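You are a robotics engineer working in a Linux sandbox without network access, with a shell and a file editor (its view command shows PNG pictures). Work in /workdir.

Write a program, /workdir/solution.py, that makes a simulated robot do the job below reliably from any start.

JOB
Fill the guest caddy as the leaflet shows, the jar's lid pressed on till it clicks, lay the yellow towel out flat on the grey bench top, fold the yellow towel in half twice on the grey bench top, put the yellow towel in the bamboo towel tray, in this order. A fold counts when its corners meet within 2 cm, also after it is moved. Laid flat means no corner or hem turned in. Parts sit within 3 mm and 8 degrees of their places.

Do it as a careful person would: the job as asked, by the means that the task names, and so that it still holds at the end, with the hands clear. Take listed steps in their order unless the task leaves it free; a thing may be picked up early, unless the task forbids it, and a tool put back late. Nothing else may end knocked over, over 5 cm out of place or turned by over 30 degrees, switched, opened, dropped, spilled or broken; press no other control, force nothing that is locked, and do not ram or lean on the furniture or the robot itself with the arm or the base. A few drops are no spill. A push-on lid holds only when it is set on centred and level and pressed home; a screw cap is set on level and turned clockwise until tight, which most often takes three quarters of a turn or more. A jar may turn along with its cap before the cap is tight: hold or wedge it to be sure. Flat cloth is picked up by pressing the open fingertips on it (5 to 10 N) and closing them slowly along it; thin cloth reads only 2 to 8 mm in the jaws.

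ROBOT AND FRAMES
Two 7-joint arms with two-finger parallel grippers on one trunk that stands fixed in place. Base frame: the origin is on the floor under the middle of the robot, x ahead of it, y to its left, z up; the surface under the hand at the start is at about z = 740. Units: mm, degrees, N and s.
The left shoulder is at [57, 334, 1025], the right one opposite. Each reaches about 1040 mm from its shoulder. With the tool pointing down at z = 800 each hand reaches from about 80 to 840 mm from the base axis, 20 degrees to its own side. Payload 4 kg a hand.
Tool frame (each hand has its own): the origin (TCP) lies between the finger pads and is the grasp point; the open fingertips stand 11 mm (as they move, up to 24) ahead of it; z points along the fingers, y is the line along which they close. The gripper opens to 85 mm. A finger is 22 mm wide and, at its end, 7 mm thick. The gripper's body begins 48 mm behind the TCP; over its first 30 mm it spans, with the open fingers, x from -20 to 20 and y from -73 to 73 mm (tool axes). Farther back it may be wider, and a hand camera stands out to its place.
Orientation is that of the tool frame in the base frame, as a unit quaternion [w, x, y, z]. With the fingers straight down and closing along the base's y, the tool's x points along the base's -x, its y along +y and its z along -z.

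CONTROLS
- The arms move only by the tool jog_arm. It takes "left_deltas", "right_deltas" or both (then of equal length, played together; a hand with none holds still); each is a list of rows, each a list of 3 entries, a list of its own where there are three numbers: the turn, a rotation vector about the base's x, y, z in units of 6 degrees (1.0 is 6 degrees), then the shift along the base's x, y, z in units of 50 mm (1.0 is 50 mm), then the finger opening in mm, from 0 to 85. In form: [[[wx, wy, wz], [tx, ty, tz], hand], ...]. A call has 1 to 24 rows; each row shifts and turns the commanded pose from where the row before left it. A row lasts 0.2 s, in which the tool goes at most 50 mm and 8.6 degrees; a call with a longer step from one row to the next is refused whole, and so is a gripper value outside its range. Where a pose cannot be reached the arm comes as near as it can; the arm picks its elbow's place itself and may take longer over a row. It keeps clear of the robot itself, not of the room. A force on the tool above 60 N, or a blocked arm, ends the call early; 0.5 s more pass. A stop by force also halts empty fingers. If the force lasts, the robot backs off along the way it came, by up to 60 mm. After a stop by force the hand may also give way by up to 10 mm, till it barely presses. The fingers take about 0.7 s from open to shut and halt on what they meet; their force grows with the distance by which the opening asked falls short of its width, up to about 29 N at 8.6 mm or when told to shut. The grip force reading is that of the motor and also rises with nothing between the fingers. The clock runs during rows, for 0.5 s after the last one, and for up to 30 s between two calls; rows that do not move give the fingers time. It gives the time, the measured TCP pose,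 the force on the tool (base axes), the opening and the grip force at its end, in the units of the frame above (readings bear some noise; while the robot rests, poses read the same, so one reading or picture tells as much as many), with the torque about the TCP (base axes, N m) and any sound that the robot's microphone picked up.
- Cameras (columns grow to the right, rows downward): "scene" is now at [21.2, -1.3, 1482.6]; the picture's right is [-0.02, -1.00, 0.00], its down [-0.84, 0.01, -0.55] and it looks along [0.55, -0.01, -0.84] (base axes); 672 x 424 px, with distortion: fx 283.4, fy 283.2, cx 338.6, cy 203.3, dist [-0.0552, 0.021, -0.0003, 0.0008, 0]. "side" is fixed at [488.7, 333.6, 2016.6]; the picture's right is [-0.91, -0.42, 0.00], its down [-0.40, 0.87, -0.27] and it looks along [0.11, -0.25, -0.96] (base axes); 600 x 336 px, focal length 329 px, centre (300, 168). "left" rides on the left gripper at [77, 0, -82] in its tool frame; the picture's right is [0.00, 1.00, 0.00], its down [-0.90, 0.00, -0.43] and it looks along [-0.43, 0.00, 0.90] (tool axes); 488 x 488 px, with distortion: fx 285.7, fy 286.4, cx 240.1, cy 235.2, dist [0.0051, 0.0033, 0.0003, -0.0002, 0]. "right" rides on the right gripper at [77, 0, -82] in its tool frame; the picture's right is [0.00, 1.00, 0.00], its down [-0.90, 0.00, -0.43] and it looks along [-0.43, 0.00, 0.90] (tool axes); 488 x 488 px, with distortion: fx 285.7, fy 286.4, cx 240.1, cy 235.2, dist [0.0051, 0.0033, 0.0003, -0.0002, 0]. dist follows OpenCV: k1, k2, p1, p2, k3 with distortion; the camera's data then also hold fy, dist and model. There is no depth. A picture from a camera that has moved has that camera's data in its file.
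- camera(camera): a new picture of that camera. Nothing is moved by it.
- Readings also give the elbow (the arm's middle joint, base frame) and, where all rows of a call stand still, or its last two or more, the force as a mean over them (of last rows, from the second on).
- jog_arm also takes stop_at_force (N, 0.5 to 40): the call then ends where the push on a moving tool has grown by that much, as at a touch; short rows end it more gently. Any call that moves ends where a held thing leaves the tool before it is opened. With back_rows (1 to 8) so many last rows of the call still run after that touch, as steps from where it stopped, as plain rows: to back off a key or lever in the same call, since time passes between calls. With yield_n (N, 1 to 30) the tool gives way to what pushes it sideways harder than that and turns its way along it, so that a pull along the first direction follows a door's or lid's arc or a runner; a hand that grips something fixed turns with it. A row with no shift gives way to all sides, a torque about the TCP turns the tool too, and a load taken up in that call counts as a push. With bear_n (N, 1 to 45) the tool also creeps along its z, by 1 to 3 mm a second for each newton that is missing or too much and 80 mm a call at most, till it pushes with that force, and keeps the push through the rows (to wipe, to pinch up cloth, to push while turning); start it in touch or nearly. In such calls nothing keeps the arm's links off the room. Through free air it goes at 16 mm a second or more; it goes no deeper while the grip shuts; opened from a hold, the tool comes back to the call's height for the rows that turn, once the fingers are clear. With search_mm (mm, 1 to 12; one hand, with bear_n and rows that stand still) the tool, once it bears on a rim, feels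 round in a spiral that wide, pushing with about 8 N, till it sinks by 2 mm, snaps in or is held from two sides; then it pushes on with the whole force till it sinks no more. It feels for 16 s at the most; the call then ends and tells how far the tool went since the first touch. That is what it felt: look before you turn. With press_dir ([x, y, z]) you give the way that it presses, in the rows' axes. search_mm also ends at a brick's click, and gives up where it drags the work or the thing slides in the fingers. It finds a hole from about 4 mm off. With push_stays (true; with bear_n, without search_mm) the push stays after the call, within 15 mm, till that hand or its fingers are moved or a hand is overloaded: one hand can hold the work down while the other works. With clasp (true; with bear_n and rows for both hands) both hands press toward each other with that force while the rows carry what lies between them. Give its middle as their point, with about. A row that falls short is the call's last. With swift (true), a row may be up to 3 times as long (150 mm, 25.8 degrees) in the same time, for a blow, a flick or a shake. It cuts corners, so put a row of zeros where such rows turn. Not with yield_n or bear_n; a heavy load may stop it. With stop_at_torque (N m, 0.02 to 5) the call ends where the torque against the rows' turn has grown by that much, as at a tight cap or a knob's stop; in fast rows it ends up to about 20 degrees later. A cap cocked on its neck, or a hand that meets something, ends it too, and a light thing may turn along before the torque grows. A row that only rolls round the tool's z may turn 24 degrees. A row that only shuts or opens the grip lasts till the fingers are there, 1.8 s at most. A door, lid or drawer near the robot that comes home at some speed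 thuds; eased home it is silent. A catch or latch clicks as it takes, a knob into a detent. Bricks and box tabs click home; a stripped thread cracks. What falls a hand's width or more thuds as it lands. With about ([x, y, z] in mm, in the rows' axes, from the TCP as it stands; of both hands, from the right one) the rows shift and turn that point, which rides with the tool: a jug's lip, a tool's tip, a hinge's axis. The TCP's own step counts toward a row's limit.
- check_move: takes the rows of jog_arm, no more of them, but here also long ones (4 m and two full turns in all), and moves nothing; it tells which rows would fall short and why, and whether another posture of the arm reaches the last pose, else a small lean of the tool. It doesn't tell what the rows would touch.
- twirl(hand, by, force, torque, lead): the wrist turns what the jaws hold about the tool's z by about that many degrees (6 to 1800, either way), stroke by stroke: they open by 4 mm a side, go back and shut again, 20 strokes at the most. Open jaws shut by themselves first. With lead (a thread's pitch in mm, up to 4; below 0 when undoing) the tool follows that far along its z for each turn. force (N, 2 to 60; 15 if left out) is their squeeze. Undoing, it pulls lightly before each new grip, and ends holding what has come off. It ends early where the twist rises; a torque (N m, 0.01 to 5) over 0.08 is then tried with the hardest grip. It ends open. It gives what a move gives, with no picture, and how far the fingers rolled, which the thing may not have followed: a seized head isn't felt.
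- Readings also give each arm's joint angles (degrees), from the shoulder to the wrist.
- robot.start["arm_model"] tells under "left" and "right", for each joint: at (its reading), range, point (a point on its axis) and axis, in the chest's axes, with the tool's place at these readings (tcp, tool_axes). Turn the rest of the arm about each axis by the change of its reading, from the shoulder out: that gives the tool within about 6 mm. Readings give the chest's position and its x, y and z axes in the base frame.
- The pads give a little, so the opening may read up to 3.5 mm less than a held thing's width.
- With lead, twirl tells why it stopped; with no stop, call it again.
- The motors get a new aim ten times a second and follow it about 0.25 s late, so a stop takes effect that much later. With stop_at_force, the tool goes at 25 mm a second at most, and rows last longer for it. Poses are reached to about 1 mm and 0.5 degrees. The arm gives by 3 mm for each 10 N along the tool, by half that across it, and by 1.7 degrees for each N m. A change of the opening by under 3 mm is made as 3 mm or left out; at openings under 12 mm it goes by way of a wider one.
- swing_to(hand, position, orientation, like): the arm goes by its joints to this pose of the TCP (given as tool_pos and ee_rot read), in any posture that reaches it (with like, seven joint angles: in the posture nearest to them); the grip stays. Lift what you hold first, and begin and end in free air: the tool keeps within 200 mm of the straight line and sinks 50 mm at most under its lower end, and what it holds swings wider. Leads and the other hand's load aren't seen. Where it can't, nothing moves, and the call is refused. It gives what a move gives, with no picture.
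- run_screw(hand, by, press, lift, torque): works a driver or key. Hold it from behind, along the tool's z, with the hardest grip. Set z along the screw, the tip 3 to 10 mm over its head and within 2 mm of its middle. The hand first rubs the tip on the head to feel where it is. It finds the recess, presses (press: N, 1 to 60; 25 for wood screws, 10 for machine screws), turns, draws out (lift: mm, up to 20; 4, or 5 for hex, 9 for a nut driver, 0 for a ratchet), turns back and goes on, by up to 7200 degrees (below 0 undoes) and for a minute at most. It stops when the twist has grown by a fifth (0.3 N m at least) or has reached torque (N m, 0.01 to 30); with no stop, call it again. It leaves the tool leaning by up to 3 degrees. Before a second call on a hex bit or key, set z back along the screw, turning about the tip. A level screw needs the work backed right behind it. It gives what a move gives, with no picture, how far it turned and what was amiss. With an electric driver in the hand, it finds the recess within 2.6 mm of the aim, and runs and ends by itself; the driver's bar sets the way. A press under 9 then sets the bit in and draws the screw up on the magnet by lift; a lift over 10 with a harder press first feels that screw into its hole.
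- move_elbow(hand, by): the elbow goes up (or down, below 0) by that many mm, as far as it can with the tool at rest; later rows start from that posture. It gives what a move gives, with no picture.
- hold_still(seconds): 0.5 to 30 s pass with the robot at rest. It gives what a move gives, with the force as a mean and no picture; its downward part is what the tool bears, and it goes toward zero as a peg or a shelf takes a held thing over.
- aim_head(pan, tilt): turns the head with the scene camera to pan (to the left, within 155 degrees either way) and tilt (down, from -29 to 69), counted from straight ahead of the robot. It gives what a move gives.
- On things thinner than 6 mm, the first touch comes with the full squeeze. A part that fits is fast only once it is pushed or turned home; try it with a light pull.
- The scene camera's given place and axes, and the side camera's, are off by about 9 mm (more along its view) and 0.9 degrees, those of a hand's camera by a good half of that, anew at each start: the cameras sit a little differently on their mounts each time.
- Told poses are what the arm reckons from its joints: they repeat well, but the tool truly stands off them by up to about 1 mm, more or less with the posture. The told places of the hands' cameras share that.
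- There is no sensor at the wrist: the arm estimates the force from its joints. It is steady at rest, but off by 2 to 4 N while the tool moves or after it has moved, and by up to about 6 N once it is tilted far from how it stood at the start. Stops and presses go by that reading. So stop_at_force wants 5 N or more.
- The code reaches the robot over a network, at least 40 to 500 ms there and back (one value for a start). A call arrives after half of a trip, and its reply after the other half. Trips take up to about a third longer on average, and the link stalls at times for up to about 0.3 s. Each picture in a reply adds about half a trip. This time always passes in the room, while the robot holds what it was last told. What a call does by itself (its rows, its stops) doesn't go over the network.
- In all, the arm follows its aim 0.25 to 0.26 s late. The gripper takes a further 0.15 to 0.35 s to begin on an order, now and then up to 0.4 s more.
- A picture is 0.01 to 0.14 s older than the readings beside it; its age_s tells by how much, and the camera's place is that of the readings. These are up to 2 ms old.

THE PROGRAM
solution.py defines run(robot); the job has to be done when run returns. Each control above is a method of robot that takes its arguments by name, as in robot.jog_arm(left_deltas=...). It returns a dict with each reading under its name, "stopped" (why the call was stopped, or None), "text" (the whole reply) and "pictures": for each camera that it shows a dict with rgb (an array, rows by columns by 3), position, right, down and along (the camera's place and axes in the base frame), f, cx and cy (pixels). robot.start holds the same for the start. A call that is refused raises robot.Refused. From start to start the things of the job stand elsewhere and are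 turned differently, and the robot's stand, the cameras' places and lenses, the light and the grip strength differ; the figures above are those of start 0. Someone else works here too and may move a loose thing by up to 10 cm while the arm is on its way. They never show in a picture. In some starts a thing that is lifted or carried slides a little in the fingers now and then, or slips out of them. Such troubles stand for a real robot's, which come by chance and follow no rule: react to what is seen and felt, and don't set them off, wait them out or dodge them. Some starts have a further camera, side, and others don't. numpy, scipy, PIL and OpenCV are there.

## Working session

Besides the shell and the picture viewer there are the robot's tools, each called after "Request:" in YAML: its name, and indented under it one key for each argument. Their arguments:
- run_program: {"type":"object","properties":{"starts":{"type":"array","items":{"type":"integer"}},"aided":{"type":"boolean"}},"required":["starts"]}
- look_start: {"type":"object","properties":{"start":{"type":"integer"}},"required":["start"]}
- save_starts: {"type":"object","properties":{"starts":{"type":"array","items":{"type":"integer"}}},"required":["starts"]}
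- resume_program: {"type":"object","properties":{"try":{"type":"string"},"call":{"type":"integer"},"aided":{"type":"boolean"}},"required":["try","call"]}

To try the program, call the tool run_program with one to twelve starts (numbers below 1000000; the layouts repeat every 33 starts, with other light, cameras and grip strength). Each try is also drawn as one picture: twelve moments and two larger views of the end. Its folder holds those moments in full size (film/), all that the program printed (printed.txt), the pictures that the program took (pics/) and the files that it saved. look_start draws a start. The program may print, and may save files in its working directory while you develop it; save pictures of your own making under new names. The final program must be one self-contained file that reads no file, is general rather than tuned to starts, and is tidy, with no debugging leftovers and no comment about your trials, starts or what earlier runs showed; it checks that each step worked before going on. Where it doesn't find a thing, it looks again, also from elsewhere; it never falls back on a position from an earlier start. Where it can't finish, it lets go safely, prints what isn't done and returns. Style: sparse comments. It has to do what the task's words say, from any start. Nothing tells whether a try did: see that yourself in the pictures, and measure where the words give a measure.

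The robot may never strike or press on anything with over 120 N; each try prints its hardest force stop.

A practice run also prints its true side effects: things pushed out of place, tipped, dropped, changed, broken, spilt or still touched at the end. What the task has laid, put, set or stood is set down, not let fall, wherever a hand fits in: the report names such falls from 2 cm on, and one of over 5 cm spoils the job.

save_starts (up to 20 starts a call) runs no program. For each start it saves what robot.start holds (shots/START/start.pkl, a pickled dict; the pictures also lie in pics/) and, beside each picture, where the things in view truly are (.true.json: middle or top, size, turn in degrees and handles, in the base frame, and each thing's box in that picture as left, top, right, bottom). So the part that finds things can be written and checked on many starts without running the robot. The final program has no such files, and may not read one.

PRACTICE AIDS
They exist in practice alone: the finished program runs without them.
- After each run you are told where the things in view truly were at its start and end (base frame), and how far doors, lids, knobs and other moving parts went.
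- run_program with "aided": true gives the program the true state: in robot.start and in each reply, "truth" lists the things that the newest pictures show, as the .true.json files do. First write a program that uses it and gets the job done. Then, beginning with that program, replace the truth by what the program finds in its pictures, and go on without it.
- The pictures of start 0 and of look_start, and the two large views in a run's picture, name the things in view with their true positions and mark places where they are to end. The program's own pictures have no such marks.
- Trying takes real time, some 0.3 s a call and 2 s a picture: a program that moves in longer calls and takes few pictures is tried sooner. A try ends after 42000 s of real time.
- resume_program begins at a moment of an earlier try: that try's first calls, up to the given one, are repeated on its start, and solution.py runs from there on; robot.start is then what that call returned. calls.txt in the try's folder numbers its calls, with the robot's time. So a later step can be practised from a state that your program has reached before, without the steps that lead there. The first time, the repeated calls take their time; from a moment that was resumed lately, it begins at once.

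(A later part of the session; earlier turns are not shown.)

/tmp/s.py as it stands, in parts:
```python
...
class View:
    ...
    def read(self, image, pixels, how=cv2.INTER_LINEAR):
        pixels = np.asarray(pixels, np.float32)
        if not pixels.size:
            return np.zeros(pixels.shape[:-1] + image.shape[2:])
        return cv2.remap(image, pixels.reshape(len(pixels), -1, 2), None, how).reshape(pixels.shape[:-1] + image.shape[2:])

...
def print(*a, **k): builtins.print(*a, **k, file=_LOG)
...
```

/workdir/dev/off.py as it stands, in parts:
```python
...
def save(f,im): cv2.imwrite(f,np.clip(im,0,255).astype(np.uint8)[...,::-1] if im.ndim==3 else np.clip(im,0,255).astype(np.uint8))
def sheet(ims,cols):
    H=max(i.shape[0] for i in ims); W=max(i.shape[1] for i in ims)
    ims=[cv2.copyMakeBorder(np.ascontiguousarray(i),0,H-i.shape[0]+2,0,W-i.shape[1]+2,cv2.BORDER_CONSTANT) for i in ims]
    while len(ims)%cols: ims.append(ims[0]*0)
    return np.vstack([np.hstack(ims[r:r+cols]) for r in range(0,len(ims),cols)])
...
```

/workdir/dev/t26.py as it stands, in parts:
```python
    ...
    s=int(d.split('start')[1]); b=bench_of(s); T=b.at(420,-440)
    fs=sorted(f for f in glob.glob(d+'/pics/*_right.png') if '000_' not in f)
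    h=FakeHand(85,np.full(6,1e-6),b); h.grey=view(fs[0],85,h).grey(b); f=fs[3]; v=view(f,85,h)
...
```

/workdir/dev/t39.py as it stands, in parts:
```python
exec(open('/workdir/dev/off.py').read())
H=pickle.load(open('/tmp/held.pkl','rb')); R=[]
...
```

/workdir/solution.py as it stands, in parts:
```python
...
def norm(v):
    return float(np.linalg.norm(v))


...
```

Request:
run_program:
  starts: [2000,2003,2006,2009,2011,2012,2015,2018,2021,2024,2027,2030]
  aided: false

```text
start 2000: the program ran to its end; ended at 686 s after 330 calls; force stops 0; side effects: none; picture: runs/078_start2000/film.png
truly, at the start (base frame, mm): walnut guest caddy middle [500.0, 118.0, 753.0], turned -116.0 degrees; green shampoo bottle middle [727.0, 403.0, 786.0], turned -94.0 degrees; yellow conditioner bottle middle [733.0, 493.0, 786.0], turned -94.0 degrees; blue shower gel bottle middle [725.0, 358.0, 786.0], turned -94.0 degrees; pink body milk bottle middle [730.0, 448.0, 786.0], turned -94.0 degrees; cotton pad jar middle [662.0, 477.0, 769.0], turned -94.0 degrees; white tumbler middle [656.0, 382.0, 785.0], turned -94.0 degrees; guest soap dish middle [529.0, 474.0, 754.0], turned -94.0 degrees; lavender soap bar middle [595.0, 476.0, 758.0], turned -94.0 degrees; wooden jar lid middle [529.0, 388.0, 754.0], turned 81.0 degrees; yellow towel middle [605.0, -115.0, 762.0], its own corners [[543.0, -19.0, 747.0], [556.0, -172.0, 753.0], [553.0, -277.0, 751.0], [633.0, -36.0, 773.0]], 25% lying open; grey bench top top [600.0, -10.0, 740.0], turned -90.0 degrees; bamboo towel tray top [630.0, -450.0, 746.0], turned -90.0 degrees; cream toiletries tray middle [624.0, 430.0, 746.0], turned -94.0 degrees
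truly, at the end (base frame, mm): walnut guest caddy middle [501.0, 119.0, 753.0], turned -116.0 degrees; green shampoo bottle middle [591.0, 142.0, 788.0], turned -117.0 degrees; yellow conditioner bottle middle [573.0, 106.0, 788.0], turned -120.0 degrees; blue shower gel bottle middle [555.0, 70.0, 788.0], turned -60.0 degrees; pink body milk bottle middle [538.0, 34.0, 788.0], turned -95.0 degrees; cotton pad jar middle [526.0, 151.0, 771.0], turned -86.0 degrees; white tumbler middle [492.0, 80.0, 787.0], turned -90.0 degrees; guest soap dish middle [447.0, 146.0, 756.0], turned -116.0 degrees; lavender soap bar middle [448.0, 147.0, 765.0], turned -114.0 degrees; wooden jar lid middle [526.0, 151.0, 796.0], turned 85.0 degrees; yellow towel middle [634.0, -426.0, 759.0], its own corners [[549.0, -354.0, 749.0], [546.0, -359.0, 773.0], [545.0, -355.0, 765.0], [551.0, -353.0, 755.0]], 25% lying open; grey bench top top [600.0, -10.0, 740.0], turned -90.0 degrees; bamboo towel tray top [630.0, -450.0, 746.0], turned -90.0 degrees; bamboo towel tray middle [630.0, -450.0, 754.0], turned -90.0 degrees; cream toiletries tray middle [624.0, 430.0, 746.0], turned -94.0 degrees
All steps are done; the towel's top layer stops about 10 mm short of the corner.

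start 2003: the program ran to its end; ended at 803 s after 338 calls; force stops 0; side effects: none; picture: runs/078_start2003/film.png
truly, at the start (base frame, mm): walnut guest caddy middle [547.0, 169.0, 753.0], turned -172.0 degrees; green shampoo bottle middle [725.0, 400.0, 786.0], turned -90.0 degrees; yellow conditioner bottle middle [725.0, 490.0, 786.0], turned -90.0 degrees; blue shower gel bottle middle [725.0, 355.0, 786.0], turned -90.0 degrees; pink body milk bottle middle [725.0, 445.0, 786.0], turned -90.0 degrees; cotton pad jar middle [668.0, 468.0, 769.0], turned 22.0 degrees; white tumbler middle [655.0, 375.0, 785.0], turned -90.0 degrees; guest soap dish middle [522.0, 458.0, 754.0], turned -90.0 degrees; lavender soap bar middle [588.0, 465.0, 758.0], turned -90.0 degrees; wooden jar lid middle [585.0, 375.0, 754.0], turned -90.0 degrees; yellow towel middle [631.0, -70.0, 763.0], its own corners [[585.0, 29.0, 745.0], [563.0, -113.0, 758.0], [551.0, -214.0, 744.0], [643.0, 23.0, 790.0]], 25% lying open; grey bench top top [600.0, -10.0, 740.0], turned -90.0 degrees; bamboo towel tray top [630.0, -450.0, 746.0], turned -90.0 degrees; cream toiletries tray middle [620.0, 420.0, 746.0], turned -90.0 degrees
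truly, at the end (base frame, mm): walnut guest caddy middle [547.0, 169.0, 753.0], turned -172.0 degrees; green shampoo bottle middle [616.0, 107.0, 788.0], turned -170.0 degrees; yellow conditioner bottle middle [577.0, 102.0, 788.0], turned -172.0 degrees; blue shower gel bottle middle [538.0, 97.0, 788.0], turned -97.0 degrees; pink body milk bottle middle [498.0, 92.0, 788.0], turned -96.0 degrees; cotton pad jar middle [589.0, 166.0, 771.0], turned 63.0 degrees; white tumbler middle [509.0, 154.0, 787.0], turned -82.0 degrees; guest soap dish middle [539.0, 227.0, 756.0], turned -172.0 degrees; lavender soap bar middle [539.0, 228.0, 765.0], turned -173.0 degrees; wooden jar lid middle [589.0, 166.0, 796.0], turned -98.0 degrees; yellow towel middle [625.0, -424.0, 758.0], its own corners [[538.0, -356.0, 749.0], [527.0, -372.0, 772.0], [527.0, -355.0, 759.0], [533.0, -354.0, 754.0]], 26% lying open; grey bench top top [600.0, -10.0, 740.0], turned -90.0 degrees; bamboo towel tray top [630.0, -450.0, 746.0], turned -90.0 degrees; bamboo towel tray middle [630.0, -450.0, 754.0], turned -90.0 degrees; cream toiletries tray middle [620.0, 420.0, 746.0], turned -90.0 degrees
All steps are done; the towel's top layer stops about 15 mm short of the corner.

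start 2006: the program ran to its end; ended at 1109 s after 472 calls; force stops 0; side effects: none; picture: runs/078_start2006/film.png
truly, at the start (base frame, mm): walnut guest caddy middle [587.0, 170.0, 753.0], turned -48.0 degrees; green shampoo bottle middle [730.0, 415.0, 786.0], turned -91.0 degrees; yellow conditioner bottle middle [731.0, 505.0, 786.0], turned -91.0 degrees; blue shower gel bottle middle [730.0, 370.0, 786.0], turned -91.0 degrees; pink body milk bottle middle [731.0, 460.0, 786.0], turned -91.0 degrees; cotton pad jar middle [661.0, 485.0, 769.0], turned -91.0 degrees; white tumbler middle [660.0, 390.0, 785.0], turned -91.0 degrees; guest soap dish middle [528.0, 475.0, 754.0], turned -91.0 degrees; lavender soap bar middle [594.0, 481.0, 758.0], turned -91.0 degrees; wooden jar lid middle [590.0, 391.0, 754.0], turned -91.0 degrees; yellow towel middle [612.0, -123.0, 762.0], its own corners [[573.0, -19.0, 744.0], [537.0, -152.0, 751.0], [521.0, -264.0, 744.0], [633.0, -42.0, 786.0]], 25% lying open; grey bench top top [600.0, -10.0, 740.0], turned -90.0 degrees; bamboo towel tray top [630.0, -450.0, 746.0], turned -90.0 degrees; cream toiletries tray middle [625.0, 436.0, 746.0], turned -91.0 degrees
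truly, at the end (base frame, mm): walnut guest caddy middle [587.0, 171.0, 753.0], turned -48.0 degrees; green shampoo bottle middle [599.0, 262.0, 788.0], turned -78.0 degrees; yellow conditioner bottle middle [625.0, 231.0, 788.0], turned -49.0 degrees; blue shower gel bottle middle [653.0, 203.0, 788.0], turned -94.0 degrees; pink body milk bottle middle [679.0, 173.0, 788.0], turned -154.0 degrees; cotton pad jar middle [566.0, 205.0, 771.0], turned -78.0 degrees; white tumbler middle [620.0, 147.0, 787.0], turned -93.0 degrees; guest soap dish middle [542.0, 130.0, 756.0], turned -48.0 degrees; lavender soap bar middle [543.0, 129.0, 765.0], turned -47.0 degrees; wooden jar lid middle [566.0, 205.0, 796.0], turned -94.0 degrees; yellow towel middle [626.0, -426.0, 759.0], its own corners [[535.0, -359.0, 776.0], [538.0, -354.0, 753.0], [541.0, -358.0, 749.0], [536.0, -363.0, 781.0]], 25% lying open; grey bench top top [600.0, -10.0, 740.0], turned -90.0 degrees; bamboo towel tray top [630.0, -450.0, 746.0], turned -90.0 degrees; bamboo towel tray middle [630.0, -450.0, 754.0], turned -90.0 degrees; cream toiletries tray middle [625.0, 436.0, 746.0], turned -91.0 degrees
All steps are done; the towel's top layer stops about 15 mm short of the corner.

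start 2009: the program ran to its end; ended at 884 s after 378 calls; force stops 0; side effects: none; picture: runs/078_start2009/film.png
truly, at the start (base frame, mm): walnut guest caddy middle [601.0, 209.0, 753.0], turned 115.0 degrees; green shampoo bottle middle [725.0, 450.0, 786.0], turned -90.0 degrees; yellow conditioner bottle middle [725.0, 540.0, 786.0], turned -90.0 degrees; blue shower gel bottle middle [725.0, 405.0, 786.0], turned -90.0 degrees; pink body milk bottle middle [725.0, 495.0, 786.0], turned -90.0 degrees; cotton pad jar middle [655.0, 520.0, 769.0], turned -90.0 degrees; white tumbler middle [655.0, 425.0, 785.0], turned -90.0 degrees; guest soap dish middle [522.0, 508.0, 754.0], turned -90.0 degrees; lavender soap bar middle [588.0, 515.0, 758.0], turned -90.0 degrees; wooden jar lid middle [585.0, 425.0, 754.0], turned -90.0 degrees; yellow towel middle [633.0, -72.0, 761.0], its own corners [[612.0, 36.0, 748.0], [543.0, -80.0, 747.0], [532.0, -205.0, 746.0], [667.0, 21.0, 766.0]], 26% lying open; grey bench top top [600.0, 40.0, 740.0], turned -90.0 degrees; bamboo towel tray top [630.0, -400.0, 746.0], turned -90.0 degrees; cream toiletries tray middle [620.0, 470.0, 746.0], turned -90.0 degrees; guest caddy leaflet middle [874.0, 253.0, 873.0], turned -90.0 degrees
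truly, at the end (base frame, mm): walnut guest caddy middle [598.0, 211.0, 753.0], turned 116.0 degrees; green shampoo bottle middle [561.0, 127.0, 788.0], turned -94.0 degrees; yellow conditioner bottle middle [543.0, 163.0, 788.0], turned -50.0 degrees; blue shower gel bottle middle [526.0, 198.0, 788.0], turned -97.0 degrees; pink body milk bottle middle [509.0, 235.0, 788.0], turned -49.0 degrees; cotton pad jar middle [609.0, 171.0, 771.0], turned -94.0 degrees; white tumbler middle [574.0, 244.0, 787.0], turned -80.0 degrees; guest soap dish middle [652.0, 238.0, 756.0], turned -64.0 degrees; lavender soap bar middle [652.0, 238.0, 765.0], turned 115.0 degrees; wooden jar lid middle [609.0, 171.0, 796.0], turned -65.0 degrees; yellow towel middle [633.0, -377.0, 759.0], its own corners [[548.0, -308.0, 749.0], [550.0, -313.0, 790.0], [552.0, -304.0, 760.0], [548.0, -306.0, 754.0]], 25% lying open; grey bench top top [600.0, 40.0, 740.0], turned -90.0 degrees; bamboo towel tray top [630.0, -400.0, 746.0], turned -90.0 degrees; bamboo towel tray middle [630.0, -400.0, 754.0], turned -90.0 degrees; cream toiletries tray middle [620.0, 470.0, 746.0], turned -90.0 degrees
All steps are done; the towel's top layer stops about 11 mm short of the corner.

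start 2011: the program ran to its end; ended at 786 s after 388 calls; force stops 0; side effects: none; picture: runs/078_start2011/film.png
truly, at the start (base frame, mm): walnut guest caddy middle [523.0, 94.0, 753.0], turned 28.0 degrees; green shampoo bottle middle [730.0, 366.0, 786.0], turned -88.0 degrees; yellow conditioner bottle middle [728.0, 456.0, 786.0], turned -88.0 degrees; blue shower gel bottle middle [732.0, 321.0, 786.0], turned -88.0 degrees; pink body milk bottle middle [729.0, 411.0, 786.0], turned -88.0 degrees; cotton pad jar middle [658.0, 434.0, 769.0], turned -88.0 degrees; white tumbler middle [661.0, 339.0, 785.0], turned -88.0 degrees; guest soap dish middle [526.0, 418.0, 754.0], turned -88.0 degrees; lavender soap bar middle [592.0, 427.0, 758.0], turned -88.0 degrees; wooden jar lid middle [591.0, 337.0, 754.0], turned -88.0 degrees; yellow towel middle [689.0, -174.0, 762.0], its own corners [[642.0, -73.0, 750.0], [616.0, -198.0, 746.0], [614.0, -325.0, 744.0], [716.0, -89.0, 775.0]], 26% lying open; grey bench top top [600.0, -60.0, 740.0], turned -90.0 degrees; bamboo towel tray top [630.0, -500.0, 746.0], turned -90.0 degrees; cream toiletries tray middle [625.0, 383.0, 746.0], turned -88.0 degrees
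truly, at the end (base frame, mm): walnut guest caddy middle [524.0, 95.0, 753.0], turned 28.0 degrees; green shampoo bottle middle [439.0, 127.0, 788.0], turned -14.0 degrees; yellow conditioner bottle middle [474.0, 147.0, 788.0], turned -138.0 degrees; blue shower gel bottle middle [508.0, 165.0, 788.0], turned -75.0 degrees; pink body milk bottle middle [543.0, 184.0, 788.0], turned -120.0 degrees; cotton pad jar middle [486.0, 83.0, 771.0], turned -75.0 degrees; white tumbler middle [556.0, 121.0, 787.0], turned -90.0 degrees; guest soap dish middle [553.0, 42.0, 756.0], turned 29.0 degrees; lavender soap bar middle [554.0, 43.0, 765.0], turned -152.0 degrees; wooden jar lid middle [486.0, 83.0, 796.0], turned -91.0 degrees; yellow towel middle [624.0, -470.0, 758.0], its own corners [[534.0, -400.0, 749.0], [540.0, -404.0, 769.0], [542.0, -398.0, 760.0], [535.0, -398.0, 754.0]], 25% lying open; grey bench top top [600.0, -60.0, 740.0], turned -90.0 degrees; bamboo towel tray top [630.0, -495.0, 746.0], turned -90.0 degrees; bamboo towel tray middle [630.0, -495.0, 754.0], turned -90.0 degrees; cream toiletries tray middle [625.0, 383.0, 746.0], turned -88.0 degrees
All steps are done; the towel's top layer stops about 13 mm short of the corner.

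start 2012: the program ran to its end; ended at 1187 s after 506 calls; force stops 0; side effects: none; picture: runs/078_start2012/film.png
truly, at the start (base frame, mm): walnut guest caddy middle [568.0, 220.0, 753.0], turned 15.0 degrees; green shampoo bottle middle [722.0, 507.0, 786.0], turned -92.0 degrees; yellow conditioner bottle middle [725.0, 597.0, 786.0], turned -92.0 degrees; blue shower gel bottle middle [721.0, 462.0, 786.0], turned -92.0 degrees; pink body milk bottle middle [724.0, 552.0, 786.0], turned -92.0 degrees; cotton pad jar middle [654.0, 579.0, 769.0], turned -92.0 degrees; white tumbler middle [652.0, 484.0, 785.0], turned -92.0 degrees; guest soap dish middle [521.0, 571.0, 754.0], turned -92.0 degrees; lavender soap bar middle [587.0, 576.0, 758.0], turned -92.0 degrees; wooden jar lid middle [582.0, 486.0, 754.0], turned -92.0 degrees; yellow towel middle [644.0, 2.0, 763.0], its own corners [[642.0, 108.0, 743.0], [565.0, 6.0, 752.0], [513.0, -101.0, 745.0], [714.0, 50.0, 767.0]], 25% lying open; grey bench top top [600.0, 90.0, 740.0], turned -90.0 degrees; bamboo towel tray top [630.0, -350.0, 746.0], turned -90.0 degrees; bathroom door middle [-200.0, 778.0, 999.0], turned to 0.0 degrees (shut 0.0, open 100.0)
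truly, at the end (base frame, mm): walnut guest caddy middle [566.0, 220.0, 753.0], turned 14.0 degrees; green shampoo bottle middle [492.0, 272.0, 788.0], turned -33.0 degrees; yellow conditioner bottle middle [530.0, 282.0, 788.0], turned -137.0 degrees; blue shower gel bottle middle [568.0, 292.0, 788.0], turned -92.0 degrees; pink body milk bottle middle [607.0, 303.0, 788.0], turned -109.0 degrees; cotton pad jar middle [526.0, 218.0, 771.0], turned -92.0 degrees; white tumbler middle [603.0, 238.0, 787.0], turned -93.0 degrees; guest soap dish middle [580.0, 162.0, 756.0], turned 14.0 degrees; lavender soap bar middle [581.0, 161.0, 765.0], turned -165.0 degrees; wooden jar lid middle [526.0, 218.0, 796.0], turned -92.0 degrees; yellow towel middle [623.0, -322.0, 760.0], its own corners [[534.0, -254.0, 751.0], [547.0, -258.0, 788.0], [536.0, -253.0, 780.0], [548.0, -253.0, 770.0]], 25% lying open; grey bench top top [600.0, 90.0, 740.0], turned -90.0 degrees; bamboo towel tray top [630.0, -350.0, 746.0], turned -90.0 degrees; bamboo towel tray middle [630.0, -350.0, 754.0], turned -90.0 degrees; cream toiletries tray middle [618.0, 530.0, 746.0], turned -92.0 degrees
truly, parts that move: bathroom door turns from 0 (shut) to 100 (open) degrees: 0 at the start, 0 to 0 on the way, 0 at the end
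All steps are done; the towel's top layer stops about 14 mm short of the corner.

start 2015: the program ran to its end; ended at 664 s after 330 calls; force stops 0; side effects: none; picture: runs/078_start2015/film.png
truly, at the start (base frame, mm): walnut guest caddy middle [603.0, 138.0, 753.0], turned -1.0 degrees; green shampoo bottle middle [726.0, 401.0, 786.0], turned -94.0 degrees; yellow conditioner bottle middle [732.0, 491.0, 786.0], turned -94.0 degrees; blue shower gel bottle middle [723.0, 357.0, 786.0], turned -94.0 degrees; pink body milk bottle middle [729.0, 446.0, 786.0], turned -94.0 degrees; cotton pad jar middle [661.0, 476.0, 769.0], turned -94.0 degrees; white tumbler middle [655.0, 381.0, 785.0], turned -94.0 degrees; guest soap dish middle [528.0, 473.0, 754.0], turned -94.0 degrees; lavender soap bar middle [594.0, 475.0, 758.0], turned -94.0 degrees; wooden jar lid middle [585.0, 386.0, 754.0], turned -94.0 degrees; yellow towel middle [726.0, -122.0, 761.0], its own corners [[673.0, -24.0, 748.0], [654.0, -162.0, 756.0], [656.0, -275.0, 746.0], [750.0, -48.0, 758.0]], 26% lying open; grey bench top top [600.0, -10.0, 740.0], turned -90.0 degrees; bamboo towel tray top [630.0, -450.0, 746.0], turned -90.0 degrees; cream toiletries tray middle [623.0, 428.0, 746.0], turned -94.0 degrees
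truly, at the end (base frame, mm): walnut guest caddy middle [603.0, 133.0, 753.0], turned -1.0 degrees; green shampoo bottle middle [545.0, 203.0, 788.0], turned -50.0 degrees; yellow conditioner bottle middle [586.0, 203.0, 788.0], turned -5.0 degrees; blue shower gel bottle middle [625.0, 201.0, 788.0], turned -93.0 degrees; pink body milk bottle middle [666.0, 201.0, 788.0], turned -125.0 degrees; cotton pad jar middle [564.0, 141.0, 771.0], turned -95.0 degrees; white tumbler middle [644.0, 140.0, 787.0], turned -95.0 degrees; guest soap dish middle [601.0, 72.0, 756.0], turned -1.0 degrees; lavender soap bar middle [601.0, 73.0, 765.0], turned 179.0 degrees; wooden jar lid middle [564.0, 141.0, 796.0], turned -95.0 degrees; yellow towel middle [629.0, -426.0, 758.0], its own corners [[543.0, -354.0, 749.0], [545.0, -360.0, 780.0], [548.0, -354.0, 761.0], [544.0, -354.0, 754.0]], 25% lying open; grey bench top top [600.0, -10.0, 740.0], turned -90.0 degrees; bamboo towel tray top [630.0, -450.0, 746.0], turned -90.0 degrees; bamboo towel tray middle [630.0, -450.0, 754.0], turned -90.0 degrees; cream toiletries tray middle [623.0, 428.0, 746.0], turned -94.0 degrees
All steps are done; the towel's top layer stops about 15 mm short of the corner.

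start 2018: the program ran to its end; ended at 616 s after 326 calls; force stops 0; side effects: none; picture: runs/078_start2018/film.png
truly, at the start (base frame, mm): walnut guest caddy middle [529.0, 145.0, 753.0], turned -112.0 degrees; green shampoo bottle middle [725.0, 400.0, 786.0], turned -90.0 degrees; yellow conditioner bottle middle [725.0, 490.0, 786.0], turned -90.0 degrees; blue shower gel bottle middle [725.0, 355.0, 786.0], turned -90.0 degrees; pink body milk bottle middle [725.0, 445.0, 786.0], turned -90.0 degrees; cotton pad jar middle [669.0, 443.0, 769.0], turned 75.0 degrees; white tumbler middle [655.0, 375.0, 785.0], turned -90.0 degrees; guest soap dish middle [522.0, 458.0, 754.0], turned -90.0 degrees; lavender soap bar middle [588.0, 465.0, 758.0], turned -90.0 degrees; wooden jar lid middle [585.0, 375.0, 754.0], turned -90.0 degrees; yellow towel middle [615.0, -117.0, 763.0], its own corners [[594.0, 1.0, 743.0], [533.0, -116.0, 754.0], [491.0, -220.0, 746.0], [659.0, -27.0, 766.0]], 26% lying open; grey bench top top [600.0, -10.0, 740.0], turned -90.0 degrees; bamboo towel tray top [630.0, -450.0, 746.0], turned -90.0 degrees; cream toiletries tray middle [620.0, 420.0, 746.0], turned -90.0 degrees
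truly, at the end (base frame, mm): walnut guest caddy middle [524.0, 146.0, 753.0], turned -112.0 degrees; green shampoo bottle middle [610.0, 176.0, 788.0], turned -110.0 degrees; yellow conditioner bottle middle [597.0, 138.0, 788.0], turned -111.0 degrees; blue shower gel bottle middle [581.0, 101.0, 788.0], turned -67.0 degrees; pink body milk bottle middle [566.0, 64.0, 788.0], turned -81.0 degrees; cotton pad jar middle [546.0, 179.0, 771.0], turned 39.0 degrees; white tumbler middle [516.0, 105.0, 787.0], turned -96.0 degrees; guest soap dish middle [469.0, 168.0, 756.0], turned -112.0 degrees; lavender soap bar middle [468.0, 169.0, 765.0], turned -111.0 degrees; wooden jar lid middle [546.0, 179.0, 796.0], turned -80.0 degrees; yellow towel middle [626.0, -428.0, 759.0], its own corners [[532.0, -371.0, 749.0], [537.0, -366.0, 767.0], [522.0, -369.0, 759.0], [526.0, -357.0, 755.0]], 26% lying open; grey bench top top [600.0, -10.0, 740.0], turned -90.0 degrees; bamboo towel tray top [630.0, -450.0, 746.0], turned -90.0 degrees; bamboo towel tray middle [630.0, -450.0, 754.0], turned -90.0 degrees; cream toiletries tray middle [620.0, 420.0, 746.0], turned -90.0 degrees
All steps are done; the towel's top layer stops about 13 mm short of the corner.

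start 2021: the program ran to its end; ended at 671 s after 329 calls; force stops 0; side effects: none; picture: runs/078_start2021/film.png
truly, at the start (base frame, mm): walnut guest caddy middle [597.0, 161.0, 753.0], turned 23.0 degrees; green shampoo bottle middle [735.0, 401.0, 786.0], turned -91.0 degrees; yellow conditioner bottle middle [736.0, 491.0, 786.0], turned -91.0 degrees; blue shower gel bottle middle [734.0, 356.0, 786.0], turned -91.0 degrees; pink body milk bottle middle [736.0, 446.0, 786.0], turned -91.0 degrees; cotton pad jar middle [666.0, 472.0, 769.0], turned -91.0 degrees; white tumbler middle [665.0, 377.0, 785.0], turned -91.0 degrees; guest soap dish middle [533.0, 462.0, 754.0], turned -91.0 degrees; lavender soap bar middle [599.0, 468.0, 758.0], turned -91.0 degrees; wooden jar lid middle [595.0, 378.0, 754.0], turned -91.0 degrees; yellow towel middle [628.0, -79.0, 761.0], its own corners [[611.0, 33.0, 746.0], [538.0, -79.0, 752.0], [510.0, -194.0, 746.0], [678.0, 8.0, 764.0]], 26% lying open; grey bench top top [600.0, -10.0, 740.0], turned -90.0 degrees; bamboo towel tray top [630.0, -450.0, 746.0], turned -90.0 degrees; cream toiletries tray middle [630.0, 422.0, 746.0], turned -91.0 degrees; bamboo towel tray middle [630.0, -450.0, 754.0], turned -90.0 degrees; guest caddy leaflet middle [889.0, 188.0, 873.0], turned -89.0 degrees
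truly, at the end (base frame, mm): walnut guest caddy middle [597.0, 154.0, 753.0], turned 23.0 degrees; green shampoo bottle middle [515.0, 195.0, 788.0], turned -22.0 degrees; yellow conditioner bottle middle [551.0, 211.0, 788.0], turned -144.0 degrees; blue shower gel bottle middle [588.0, 227.0, 788.0], turned -82.0 degrees; pink body milk bottle middle [624.0, 242.0, 788.0], turned -100.0 degrees; cotton pad jar middle [558.0, 146.0, 771.0], turned -83.0 degrees; white tumbler middle [631.0, 177.0, 787.0], turned -98.0 degrees; guest soap dish middle [620.0, 99.0, 756.0], turned 24.0 degrees; lavender soap bar middle [619.0, 99.0, 765.0], turned 23.0 degrees; wooden jar lid middle [558.0, 146.0, 796.0], turned -83.0 degrees; yellow towel middle [634.0, -428.0, 759.0], its own corners [[545.0, -360.0, 749.0], [542.0, -364.0, 765.0], [538.0, -360.0, 758.0], [544.0, -354.0, 757.0]], 26% lying open; grey bench top top [600.0, -10.0, 740.0], turned -90.0 degrees; bamboo towel tray top [630.0, -450.0, 746.0], turned -90.0 degrees; bamboo towel tray middle [630.0, -450.0, 754.0], turned -90.0 degrees; cream toiletries tray middle [630.0, 422.0, 746.0], turned -91.0 degrees
All steps are done; the towel's top layer stops about 7 mm short of the corner.

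start 2024: the program ran to its end; ended at 724 s after 339 calls; force stops 0; side effects: none; picture: runs/078_start2024/film.png
truly, at the start (base frame, mm): walnut guest caddy middle [614.0, 190.0, 753.0], turned -112.0 degrees; green shampoo bottle middle [730.0, 430.0, 786.0], turned -86.0 degrees; yellow conditioner bottle middle [723.0, 519.0, 786.0], turned -86.0 degrees; blue shower gel bottle middle [733.0, 385.0, 786.0], turned -86.0 degrees; pink body milk bottle middle [727.0, 475.0, 786.0], turned -86.0 degrees; cotton pad jar middle [655.0, 494.0, 769.0], turned -86.0 degrees; white tumbler middle [662.0, 399.0, 785.0], turned -86.0 degrees; guest soap dish middle [523.0, 472.0, 754.0], turned -86.0 degrees; lavender soap bar middle [588.0, 484.0, 758.0], turned -86.0 degrees; wooden jar lid middle [592.0, 394.0, 754.0], turned -86.0 degrees; yellow towel middle [622.0, -98.0, 762.0], its own corners [[636.0, 6.0, 743.0], [538.0, -87.0, 754.0], [489.0, -192.0, 744.0], [680.0, -18.0, 766.0]], 25% lying open; grey bench top top [600.0, -10.0, 740.0], turned -90.0 degrees; bamboo towel tray top [630.0, -450.0, 746.0], turned -90.0 degrees; cream toiletries tray middle [624.0, 442.0, 746.0], turned -86.0 degrees
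truly, at the end (base frame, mm): walnut guest caddy middle [614.0, 190.0, 753.0], turned -112.0 degrees; green shampoo bottle middle [701.0, 221.0, 788.0], turned -108.0 degrees; yellow conditioner bottle middle [686.0, 183.0, 788.0], turned -115.0 degrees; blue shower gel bottle middle [671.0, 146.0, 788.0], turned -48.0 degrees; pink body milk bottle middle [657.0, 109.0, 788.0], turned -92.0 degrees; cotton pad jar middle [637.0, 224.0, 771.0], turned -132.0 degrees; white tumbler middle [606.0, 150.0, 787.0], turned -93.0 degrees; guest soap dish middle [558.0, 212.0, 756.0], turned -111.0 degrees; lavender soap bar middle [558.0, 213.0, 765.0], turned -110.0 degrees; wooden jar lid middle [637.0, 224.0, 796.0], turned -92.0 degrees; yellow towel middle [624.0, -424.0, 758.0], its own corners [[536.0, -360.0, 749.0], [530.0, -366.0, 771.0], [529.0, -354.0, 759.0], [530.0, -354.0, 753.0]], 26% lying open; grey bench top top [600.0, -10.0, 740.0], turned -90.0 degrees; bamboo towel tray top [630.0, -450.0, 746.0], turned -90.0 degrees; bamboo towel tray middle [630.0, -450.0, 754.0], turned -90.0 degrees; cream toiletries tray middle [624.0, 442.0, 746.0], turned -86.0 degrees
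All steps are done; the towel's top layer stops about 13 mm short of the corner.

start 2027: the program ran to its end; ended at 782 s after 397 calls; force stops 0; side effects: none; picture: runs/078_start2027/film.png
truly, at the start (base frame, mm): walnut guest caddy middle [599.0, 170.0, 753.0], turned -137.0 degrees; green shampoo bottle middle [736.0, 419.0, 786.0], turned -89.0 degrees; yellow conditioner bottle middle [735.0, 509.0, 786.0], turned -89.0 degrees; blue shower gel bottle middle [736.0, 374.0, 786.0], turned -89.0 degrees; pink body milk bottle middle [735.0, 464.0, 786.0], turned -89.0 degrees; cotton pad jar middle [665.0, 488.0, 769.0], turned -89.0 degrees; white tumbler middle [666.0, 393.0, 785.0], turned -89.0 degrees; guest soap dish middle [532.0, 475.0, 754.0], turned -89.0 degrees; lavender soap bar middle [598.0, 483.0, 758.0], turned -89.0 degrees; wooden jar lid middle [596.0, 393.0, 754.0], turned -89.0 degrees; yellow towel middle [697.0, -124.0, 762.0], its own corners [[684.0, -14.0, 743.0], [605.0, -139.0, 777.0], [582.0, -240.0, 747.0], [763.0, -65.0, 760.0]], 25% lying open; grey bench top top [600.0, -10.0, 740.0], turned -90.0 degrees; bamboo towel tray top [630.0, -450.0, 746.0], turned -90.0 degrees; cream toiletries tray middle [631.0, 438.0, 746.0], turned -89.0 degrees
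truly, at the end (base frame, mm): walnut guest caddy middle [599.0, 170.0, 753.0], turned -138.0 degrees; green shampoo bottle middle [691.0, 158.0, 788.0], turned -136.0 degrees; yellow conditioner bottle middle [661.0, 132.0, 788.0], turned -139.0 degrees; blue shower gel bottle middle [633.0, 105.0, 788.0], turned -78.0 degrees; pink body milk bottle middle [603.0, 78.0, 788.0], turned -94.0 degrees; cotton pad jar middle [634.0, 191.0, 771.0], turned -153.0 degrees; white tumbler middle [575.0, 138.0, 787.0], turned -93.0 degrees; guest soap dish middle [559.0, 214.0, 756.0], turned -138.0 degrees; lavender soap bar middle [558.0, 214.0, 765.0], turned -139.0 degrees; wooden jar lid middle [634.0, 191.0, 796.0], turned -93.0 degrees; yellow towel middle [633.0, -427.0, 760.0], its own corners [[544.0, -365.0, 749.0], [558.0, -358.0, 792.0], [548.0, -355.0, 778.0], [553.0, -354.0, 764.0]], 25% lying open; grey bench top top [600.0, -10.0, 740.0], turned -90.0 degrees; bamboo towel tray top [630.0, -450.0, 746.0], turned -90.0 degrees; bamboo towel tray middle [630.0, -450.0, 754.0], turned -90.0 degrees; cream toiletries tray middle [631.0, 438.0, 746.0], turned -89.0 degrees
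All steps are done; the towel's top layer stops about 15 mm short of the corner.

start 2030: the program ran to its end; ended at 1097 s after 477 calls; force stops 0; side effects: none; picture: runs/078_start2030/film.png
truly, at the start (base frame, mm): walnut guest caddy middle [551.0, 49.0, 753.0], turned 47.0 degrees; green shampoo bottle middle [725.0, 300.0, 786.0], turned -90.0 degrees; yellow conditioner bottle middle [725.0, 390.0, 786.0], turned -90.0 degrees; blue shower gel bottle middle [725.0, 255.0, 786.0], turned -90.0 degrees; pink body milk bottle middle [725.0, 345.0, 786.0], turned -90.0 degrees; cotton pad jar middle [653.0, 348.0, 769.0], turned 110.0 degrees; white tumbler middle [655.0, 275.0, 785.0], turned -90.0 degrees; guest soap dish middle [522.0, 358.0, 754.0], turned -90.0 degrees; lavender soap bar middle [588.0, 365.0, 758.0], turned -90.0 degrees; wooden jar lid middle [585.0, 275.0, 754.0], turned -90.0 degrees; yellow towel middle [618.0, -215.0, 763.0], its own corners [[589.0, -106.0, 745.0], [543.0, -225.0, 748.0], [525.0, -352.0, 748.0], [639.0, -129.0, 785.0]], 25% lying open; grey bench top top [600.0, -110.0, 740.0], turned -90.0 degrees; bamboo towel tray top [630.0, -550.0, 746.0], turned -90.0 degrees; cream toiletries tray middle [620.0, 320.0, 746.0], turned -90.0 degrees; bamboo towel tray middle [630.0, -550.0, 754.0], turned -90.0 degrees
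truly, at the end (base frame, mm): walnut guest caddy middle [548.0, 46.0, 753.0], turned 47.0 degrees; green shampoo bottle middle [457.0, 49.0, 788.0], turned 4.0 degrees; yellow conditioner bottle middle [483.0, 79.0, 788.0], turned -118.0 degrees; blue shower gel bottle middle [511.0, 107.0, 788.0], turned -58.0 degrees; pink body milk bottle middle [538.0, 138.0, 788.0], turned -89.0 degrees; cotton pad jar middle [516.0, 22.0, 771.0], turned 113.0 degrees; white tumbler middle [571.0, 81.0, 787.0], turned -87.0 degrees; guest soap dish middle [591.0, 5.0, 756.0], turned 47.0 degrees; lavender soap bar middle [592.0, 6.0, 765.0], turned -132.0 degrees; wooden jar lid middle [516.0, 22.0, 796.0], turned -88.0 degrees; yellow towel middle [636.0, -526.0, 758.0], its own corners [[558.0, -460.0, 751.0], [564.0, -447.0, 778.0], [559.0, -453.0, 758.0], [558.0, -454.0, 751.0]], 26% lying open; grey bench top top [600.0, -110.0, 740.0], turned -90.0 degrees; bamboo towel tray top [630.0, -550.0, 746.0], turned -90.0 degrees; bamboo towel tray middle [630.0, -550.0, 754.0], turned -90.0 degrees; cream toiletries tray middle [620.0, 320.0, 746.0], turned -90.0 degrees
All steps are done; the towel's top layer stops about 13 mm short of the corner.
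```

```bash
cd /workdir; cp solution.py dev/tested_078.py; cp final_v2.py solution.py; cat > /tmp/sc.py <<'E'
import numpy as np, itertools
# caddy(x,y,yaw), green, yellow, blue, pink, jar, tumbler, dish, soap, lid, dish yaw, soap yaw, towel corners
D={2000:([501,119,-116],[[591,142],[573,106],[555,70],[538,34],[526,151],[492,80],[447,146],[448,147],[526,151]],-116,-114,[[549,-354,749],[546,-359,773],[545,-355,765],[551,-353,755]]),
2003:([547,169,-172],[[616,107],[577,102],[538,97],[498,92],[589,166],[509,154],[539,227],[539,228],[589,166]],-172,-173,[[538,-356,749],[527,-372,772],[527,-355,759],[533,-354,754]]),
2006:([587,171,-48],[[599,262],[625,231],[653,203],[679,173],[566,205],[620,147],[542,130],[543,129],[566,205]],-48,-47,[[535,-359,776],[538,-354,753],[541,-358,749],[536,-363,781]]),
2009:([598,211,116],[[561,127],[543,163],[526,198],[509,235],[609,171],[574,244],[652,238],[652,238],[609,171]],-64,115,[[548,-308,749],[550,-313,790],[552,-304,760],[548,-306,754]]),
2011:([524,95,28],[[439,127],[474,147],[508,165],[543,184],[486,83],[556,121],[553,42],[554,43],[486,83]],29,-152,[[534,-400,749],[540,-404,769],[542,-398,760],[535,-398,754]]),
2012:([566,220,14],[[492,272],[530,282],[568,292],[607,303],[526,218],[603,238],[580,162],[581,161],[526,218]],14,-165,[[534,-254,751],[547,-258,788],[536,-253,780],[548,-253,770]]),
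2015:([603,133,-1],[[545,203],[586,203],[625,201],[666,201],[564,141],[644,140],[601,72],[601,73],[564,141]],-1,179,[[543,-354,749],[545,-360,780],[548,-354,761],[544,-354,754]]),
2018:([524,146,-112],[[610,176],[597,138],[581,101],[566,64],[546,179],[516,105],[469,168],[468,169],[546,179]],-112,-111,[[532,-371,749],[537,-366,767],[522,-369,759],[526,-357,755]]),
2021:([597,154,23],[[515,195],[551,211],[588,227],[624,242],[558,146],[631,177],[620,99],[619,99],[558,146]],24,23,[[545,-360,749],[542,-364,765],[538,-360,758],[544,-354,757]]),
2024:([614,190,-112],[[701,221],[686,183],[671,146],[657,109],[637,224],[606,150],[558,212],[558,213],[637,224]],-111,-110,[[536,-360,749],[530,-366,771],[529,-354,759],[530,-354,753]]),
2027:([599,170,-138],[[691,158],[661,132],[633,105],[603,78],[634,191],[575,138],[559,214],[558,214],[634,191]],-138,-139,[[544,-365,749],[558,-358,792],[548,-355,778],[553,-354,764]]),
2030:([548,46,47],[[457,49],[483,79],[511,107],[538,138],[516,22],[571,81],[591,5],[592,6],[516,22]],47,-132,[[558,-460,751],[564,-447,778],[559,-453,758],[558,-454,751]])}
S=np.array([[-60,70],[-20,70],[20,70],[60,70],[-40,8],[40,8],[0,-60],[0,-60],[-40,8]],float)
for s,(c,p,dy,sy,t) in D.items():
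    a=np.radians(c[2]); R=np.array([[np.cos(a),-np.sin(a)],[np.sin(a),np.cos(a)]]); e=np.linalg.norm((np.array(p)-c[:2])@R-S,axis=1); t=np.array(t,float)
    pr=list(itertools.combinations(t,2))
    print(s,'seat max %.1f (#%d)'%(e.max(),e.argmax()),'yaw',(dy-c[2]+90)%180-90,(sy-c[2]+90)%180-90,'| corners plan %.1f  3D %.0f  dz %.0f'%(max(np.linalg.norm((a-b)[:2]) for a,b in pr),max(np.linalg.norm(a-b) for a,b in pr),np.ptp(t[:,2])))
E
python3 /tmp/sc.py; for r in runs/078_*; do echo "== $r"; grep -h 'Trouble\|shortfall\|thud\|left the\|blocked\|slid out' $r/log.txt | cut -c1-170 | tr -s ' ' | head -12; done
```

```text
2000 seat max 1.9 (#7) yaw 0 2 | corners plan 7.8  3D 25  dz 24
2003 seat max 1.6 (#5) yaw 0 -1 | corners plan 19.4  3D 30  dz 23
2006 seat max 1.9 (#7) yaw 0 1 | corners plan 9.2  3D 33  dz 32
2009 seat max 1.1 (#1) yaw 0 -1 | corners plan 9.2  3D 41  dz 41
2011 seat max 2.1 (#7) yaw 1 0 | corners plan 8.2  3D 21  dz 20
2012 seat max 1.8 (#0) yaw 0 1 | corners plan 14.0  3D 39  dz 37
2015 seat max 2.0 (#3) yaw 0 0 | corners plan 6.7  3D 32  dz 31
2018 seat max 1.5 (#0) yaw 0 1 | corners plan 15.3  3D 19  dz 18
2021 seat max 1.5 (#7) yaw 1 0 | corners plan 10.2  3D 17  dz 16
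2024 seat max 1.6 (#0) yaw 1 2 | corners plan 12.0  3D 24  dz 22
2027 seat max 2.1 (#2) yaw 0 -1 | corners plan 15.7  3D 46  dz 43
2030 seat max 1.6 (#5) yaw 0 1 | corners plan 14.3  3D 31  dz 27
== runs/078_start2000
 > shortfall 10
== runs/078_start2003
 > shortfall 17
#303 jog_ar t=725.5 w=3828 r [453. -12.5 862.3] F[ 1.2 0.3 -0.5] o23.7 stopped in row 3 (right hand): the held thing left the tool; the commanded pose is now the measu
 > shortfall 15
== runs/078_start2006
 > shortfall 21
#429 jog_ar t=1029.7 w=5929 r [450.4 -17.4 851.4] F[0. 0.4 0.5] o23.7 stopped in row 3 (right hand): the held thing left the tool; the commanded pose is now the measure
 > shortfall 18
#437 jog_ar t=1042.6 w=5997 r [456.9 -8.5 853.6] F[-0.4 1. 1.1] o23.1 stopped in row 3 (right hand): the held thing left the tool; the commanded pose is now the meas
 > shortfall 15
== runs/078_start2009
#134 jog_ar t=274.2 w=902 l [584.7 426.8 869.6] F[-0.2 -0.9 0.9] o34.7 stopped in row 4 (left hand): the held thing left the tool; the commanded pose is now the measure
 > Trouble stopped in row 4 (left hand): the held thing left the tool; the commanded pose is now the measured one
#209 jog_ar t=426.9 w=1439 l [587.4 515.6 867.5] F[-0.8 -0.2 0.3] o16.1 stopped in row 1 (left hand): the held thing left the tool; the commanded pose is now the measur
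 > Trouble stopped in row 1 (left hand): the held thing left the tool; the commanded pose is now the measured one
 > shortfall 16
#343 jog_ar t=807.2 w=3778 r [450.6 25.4 853.9] F[-2.1 -0.1 0.1] o22.8 stopped in row 3 (right hand): the held thing left the tool; the commanded pose is now the measu
 > shortfall 11
== runs/078_start2011
 > Trouble the soap is not in its place
 > shortfall 13
== runs/078_start2012
 > Trouble the soap dish is not in its place
#291 jog_ar t=597.1 w=3110 l [472.7 -16.8 917.2] F[-1.8 -2.3 -1.9] o3.1 r [ 325. -233.3 889.8] F[-1.7 -0.5 1.3] o4.5 stopped in row 13 (right hand): the arm was block
 > Trouble stopped in row 13 (right hand): the arm was blocked; the commanded pose is now the measured one
 > Trouble the towel was not held by a corner
 > shortfall 16
 > shortfall 14
== runs/078_start2015
 > shortfall 15
== runs/078_start2018
 > shortfall 13
== runs/078_start2021
 > shortfall 7
== runs/078_start2024
#230 jog_ar t=433.4 w=1801 r [ 304. -140. 1056.3] F[ 0.3 0.9 -1.3] o0.0 stopped in row 10 (right hand): the held thing left the tool; the commanded pose is now the me
 > Trouble stopped in row 10 (right hand): the held thing left the tool; the commanded pose is now the measured one
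 > shortfall 16
#304 jog_ar t=652.8 w=3126 r [445.4 -23.7 852.4] F[ 2.1 0. -2.3] o23.2 stopped in row 3 (right hand): the held thing left the tool; the commanded pose is now the measu
 > shortfall 13
== runs/078_start2027
 > Trouble the soap dish is not in its place
 > Trouble the soap is not where it was
 > Trouble the soap is not in its place
#330 jog_ar t=631.4 w=2980 l [438.7 -22.2 766.3] F[ 0.9 -0.9 0.2] o42.3 r [ 440.4 -288. 767.1] F[0.5 0.9 4.6] o32.5 stopped in row 4 (left hand): the held thing left 
 > shortfall 15
== runs/078_start2030
 > Trouble the soap is not in its place
 > Trouble the soap was missed
 > Trouble the soap is not in its place
 > shortfall 13
```

```bash
cd /workdir; ls runs/078_start2009/film | tail -5; python3 - <<'E'
exec(open('dev/off.py').read())
ims=[]
for r in sorted(glob.glob('runs/078_*')):
    f=sorted(glob.glob(r+'/pics/*_right.png'))[-1]; im=cv2.imread(f)[:,:,::-1].copy()[::-1,::-1].copy()
    im=cv2.resize(im[60:460,44:444],None,fx=1,fy=1); cv2.putText(im,r[-4:],(5,22),0,.7,(255,0,0),2); ims.append(im)
save('/tmp/a.png',sheet(ims,4))
E
```

```text
07_369s.png
08_464s.png
09_641s.png
10_759s.png
11_884s.png
```

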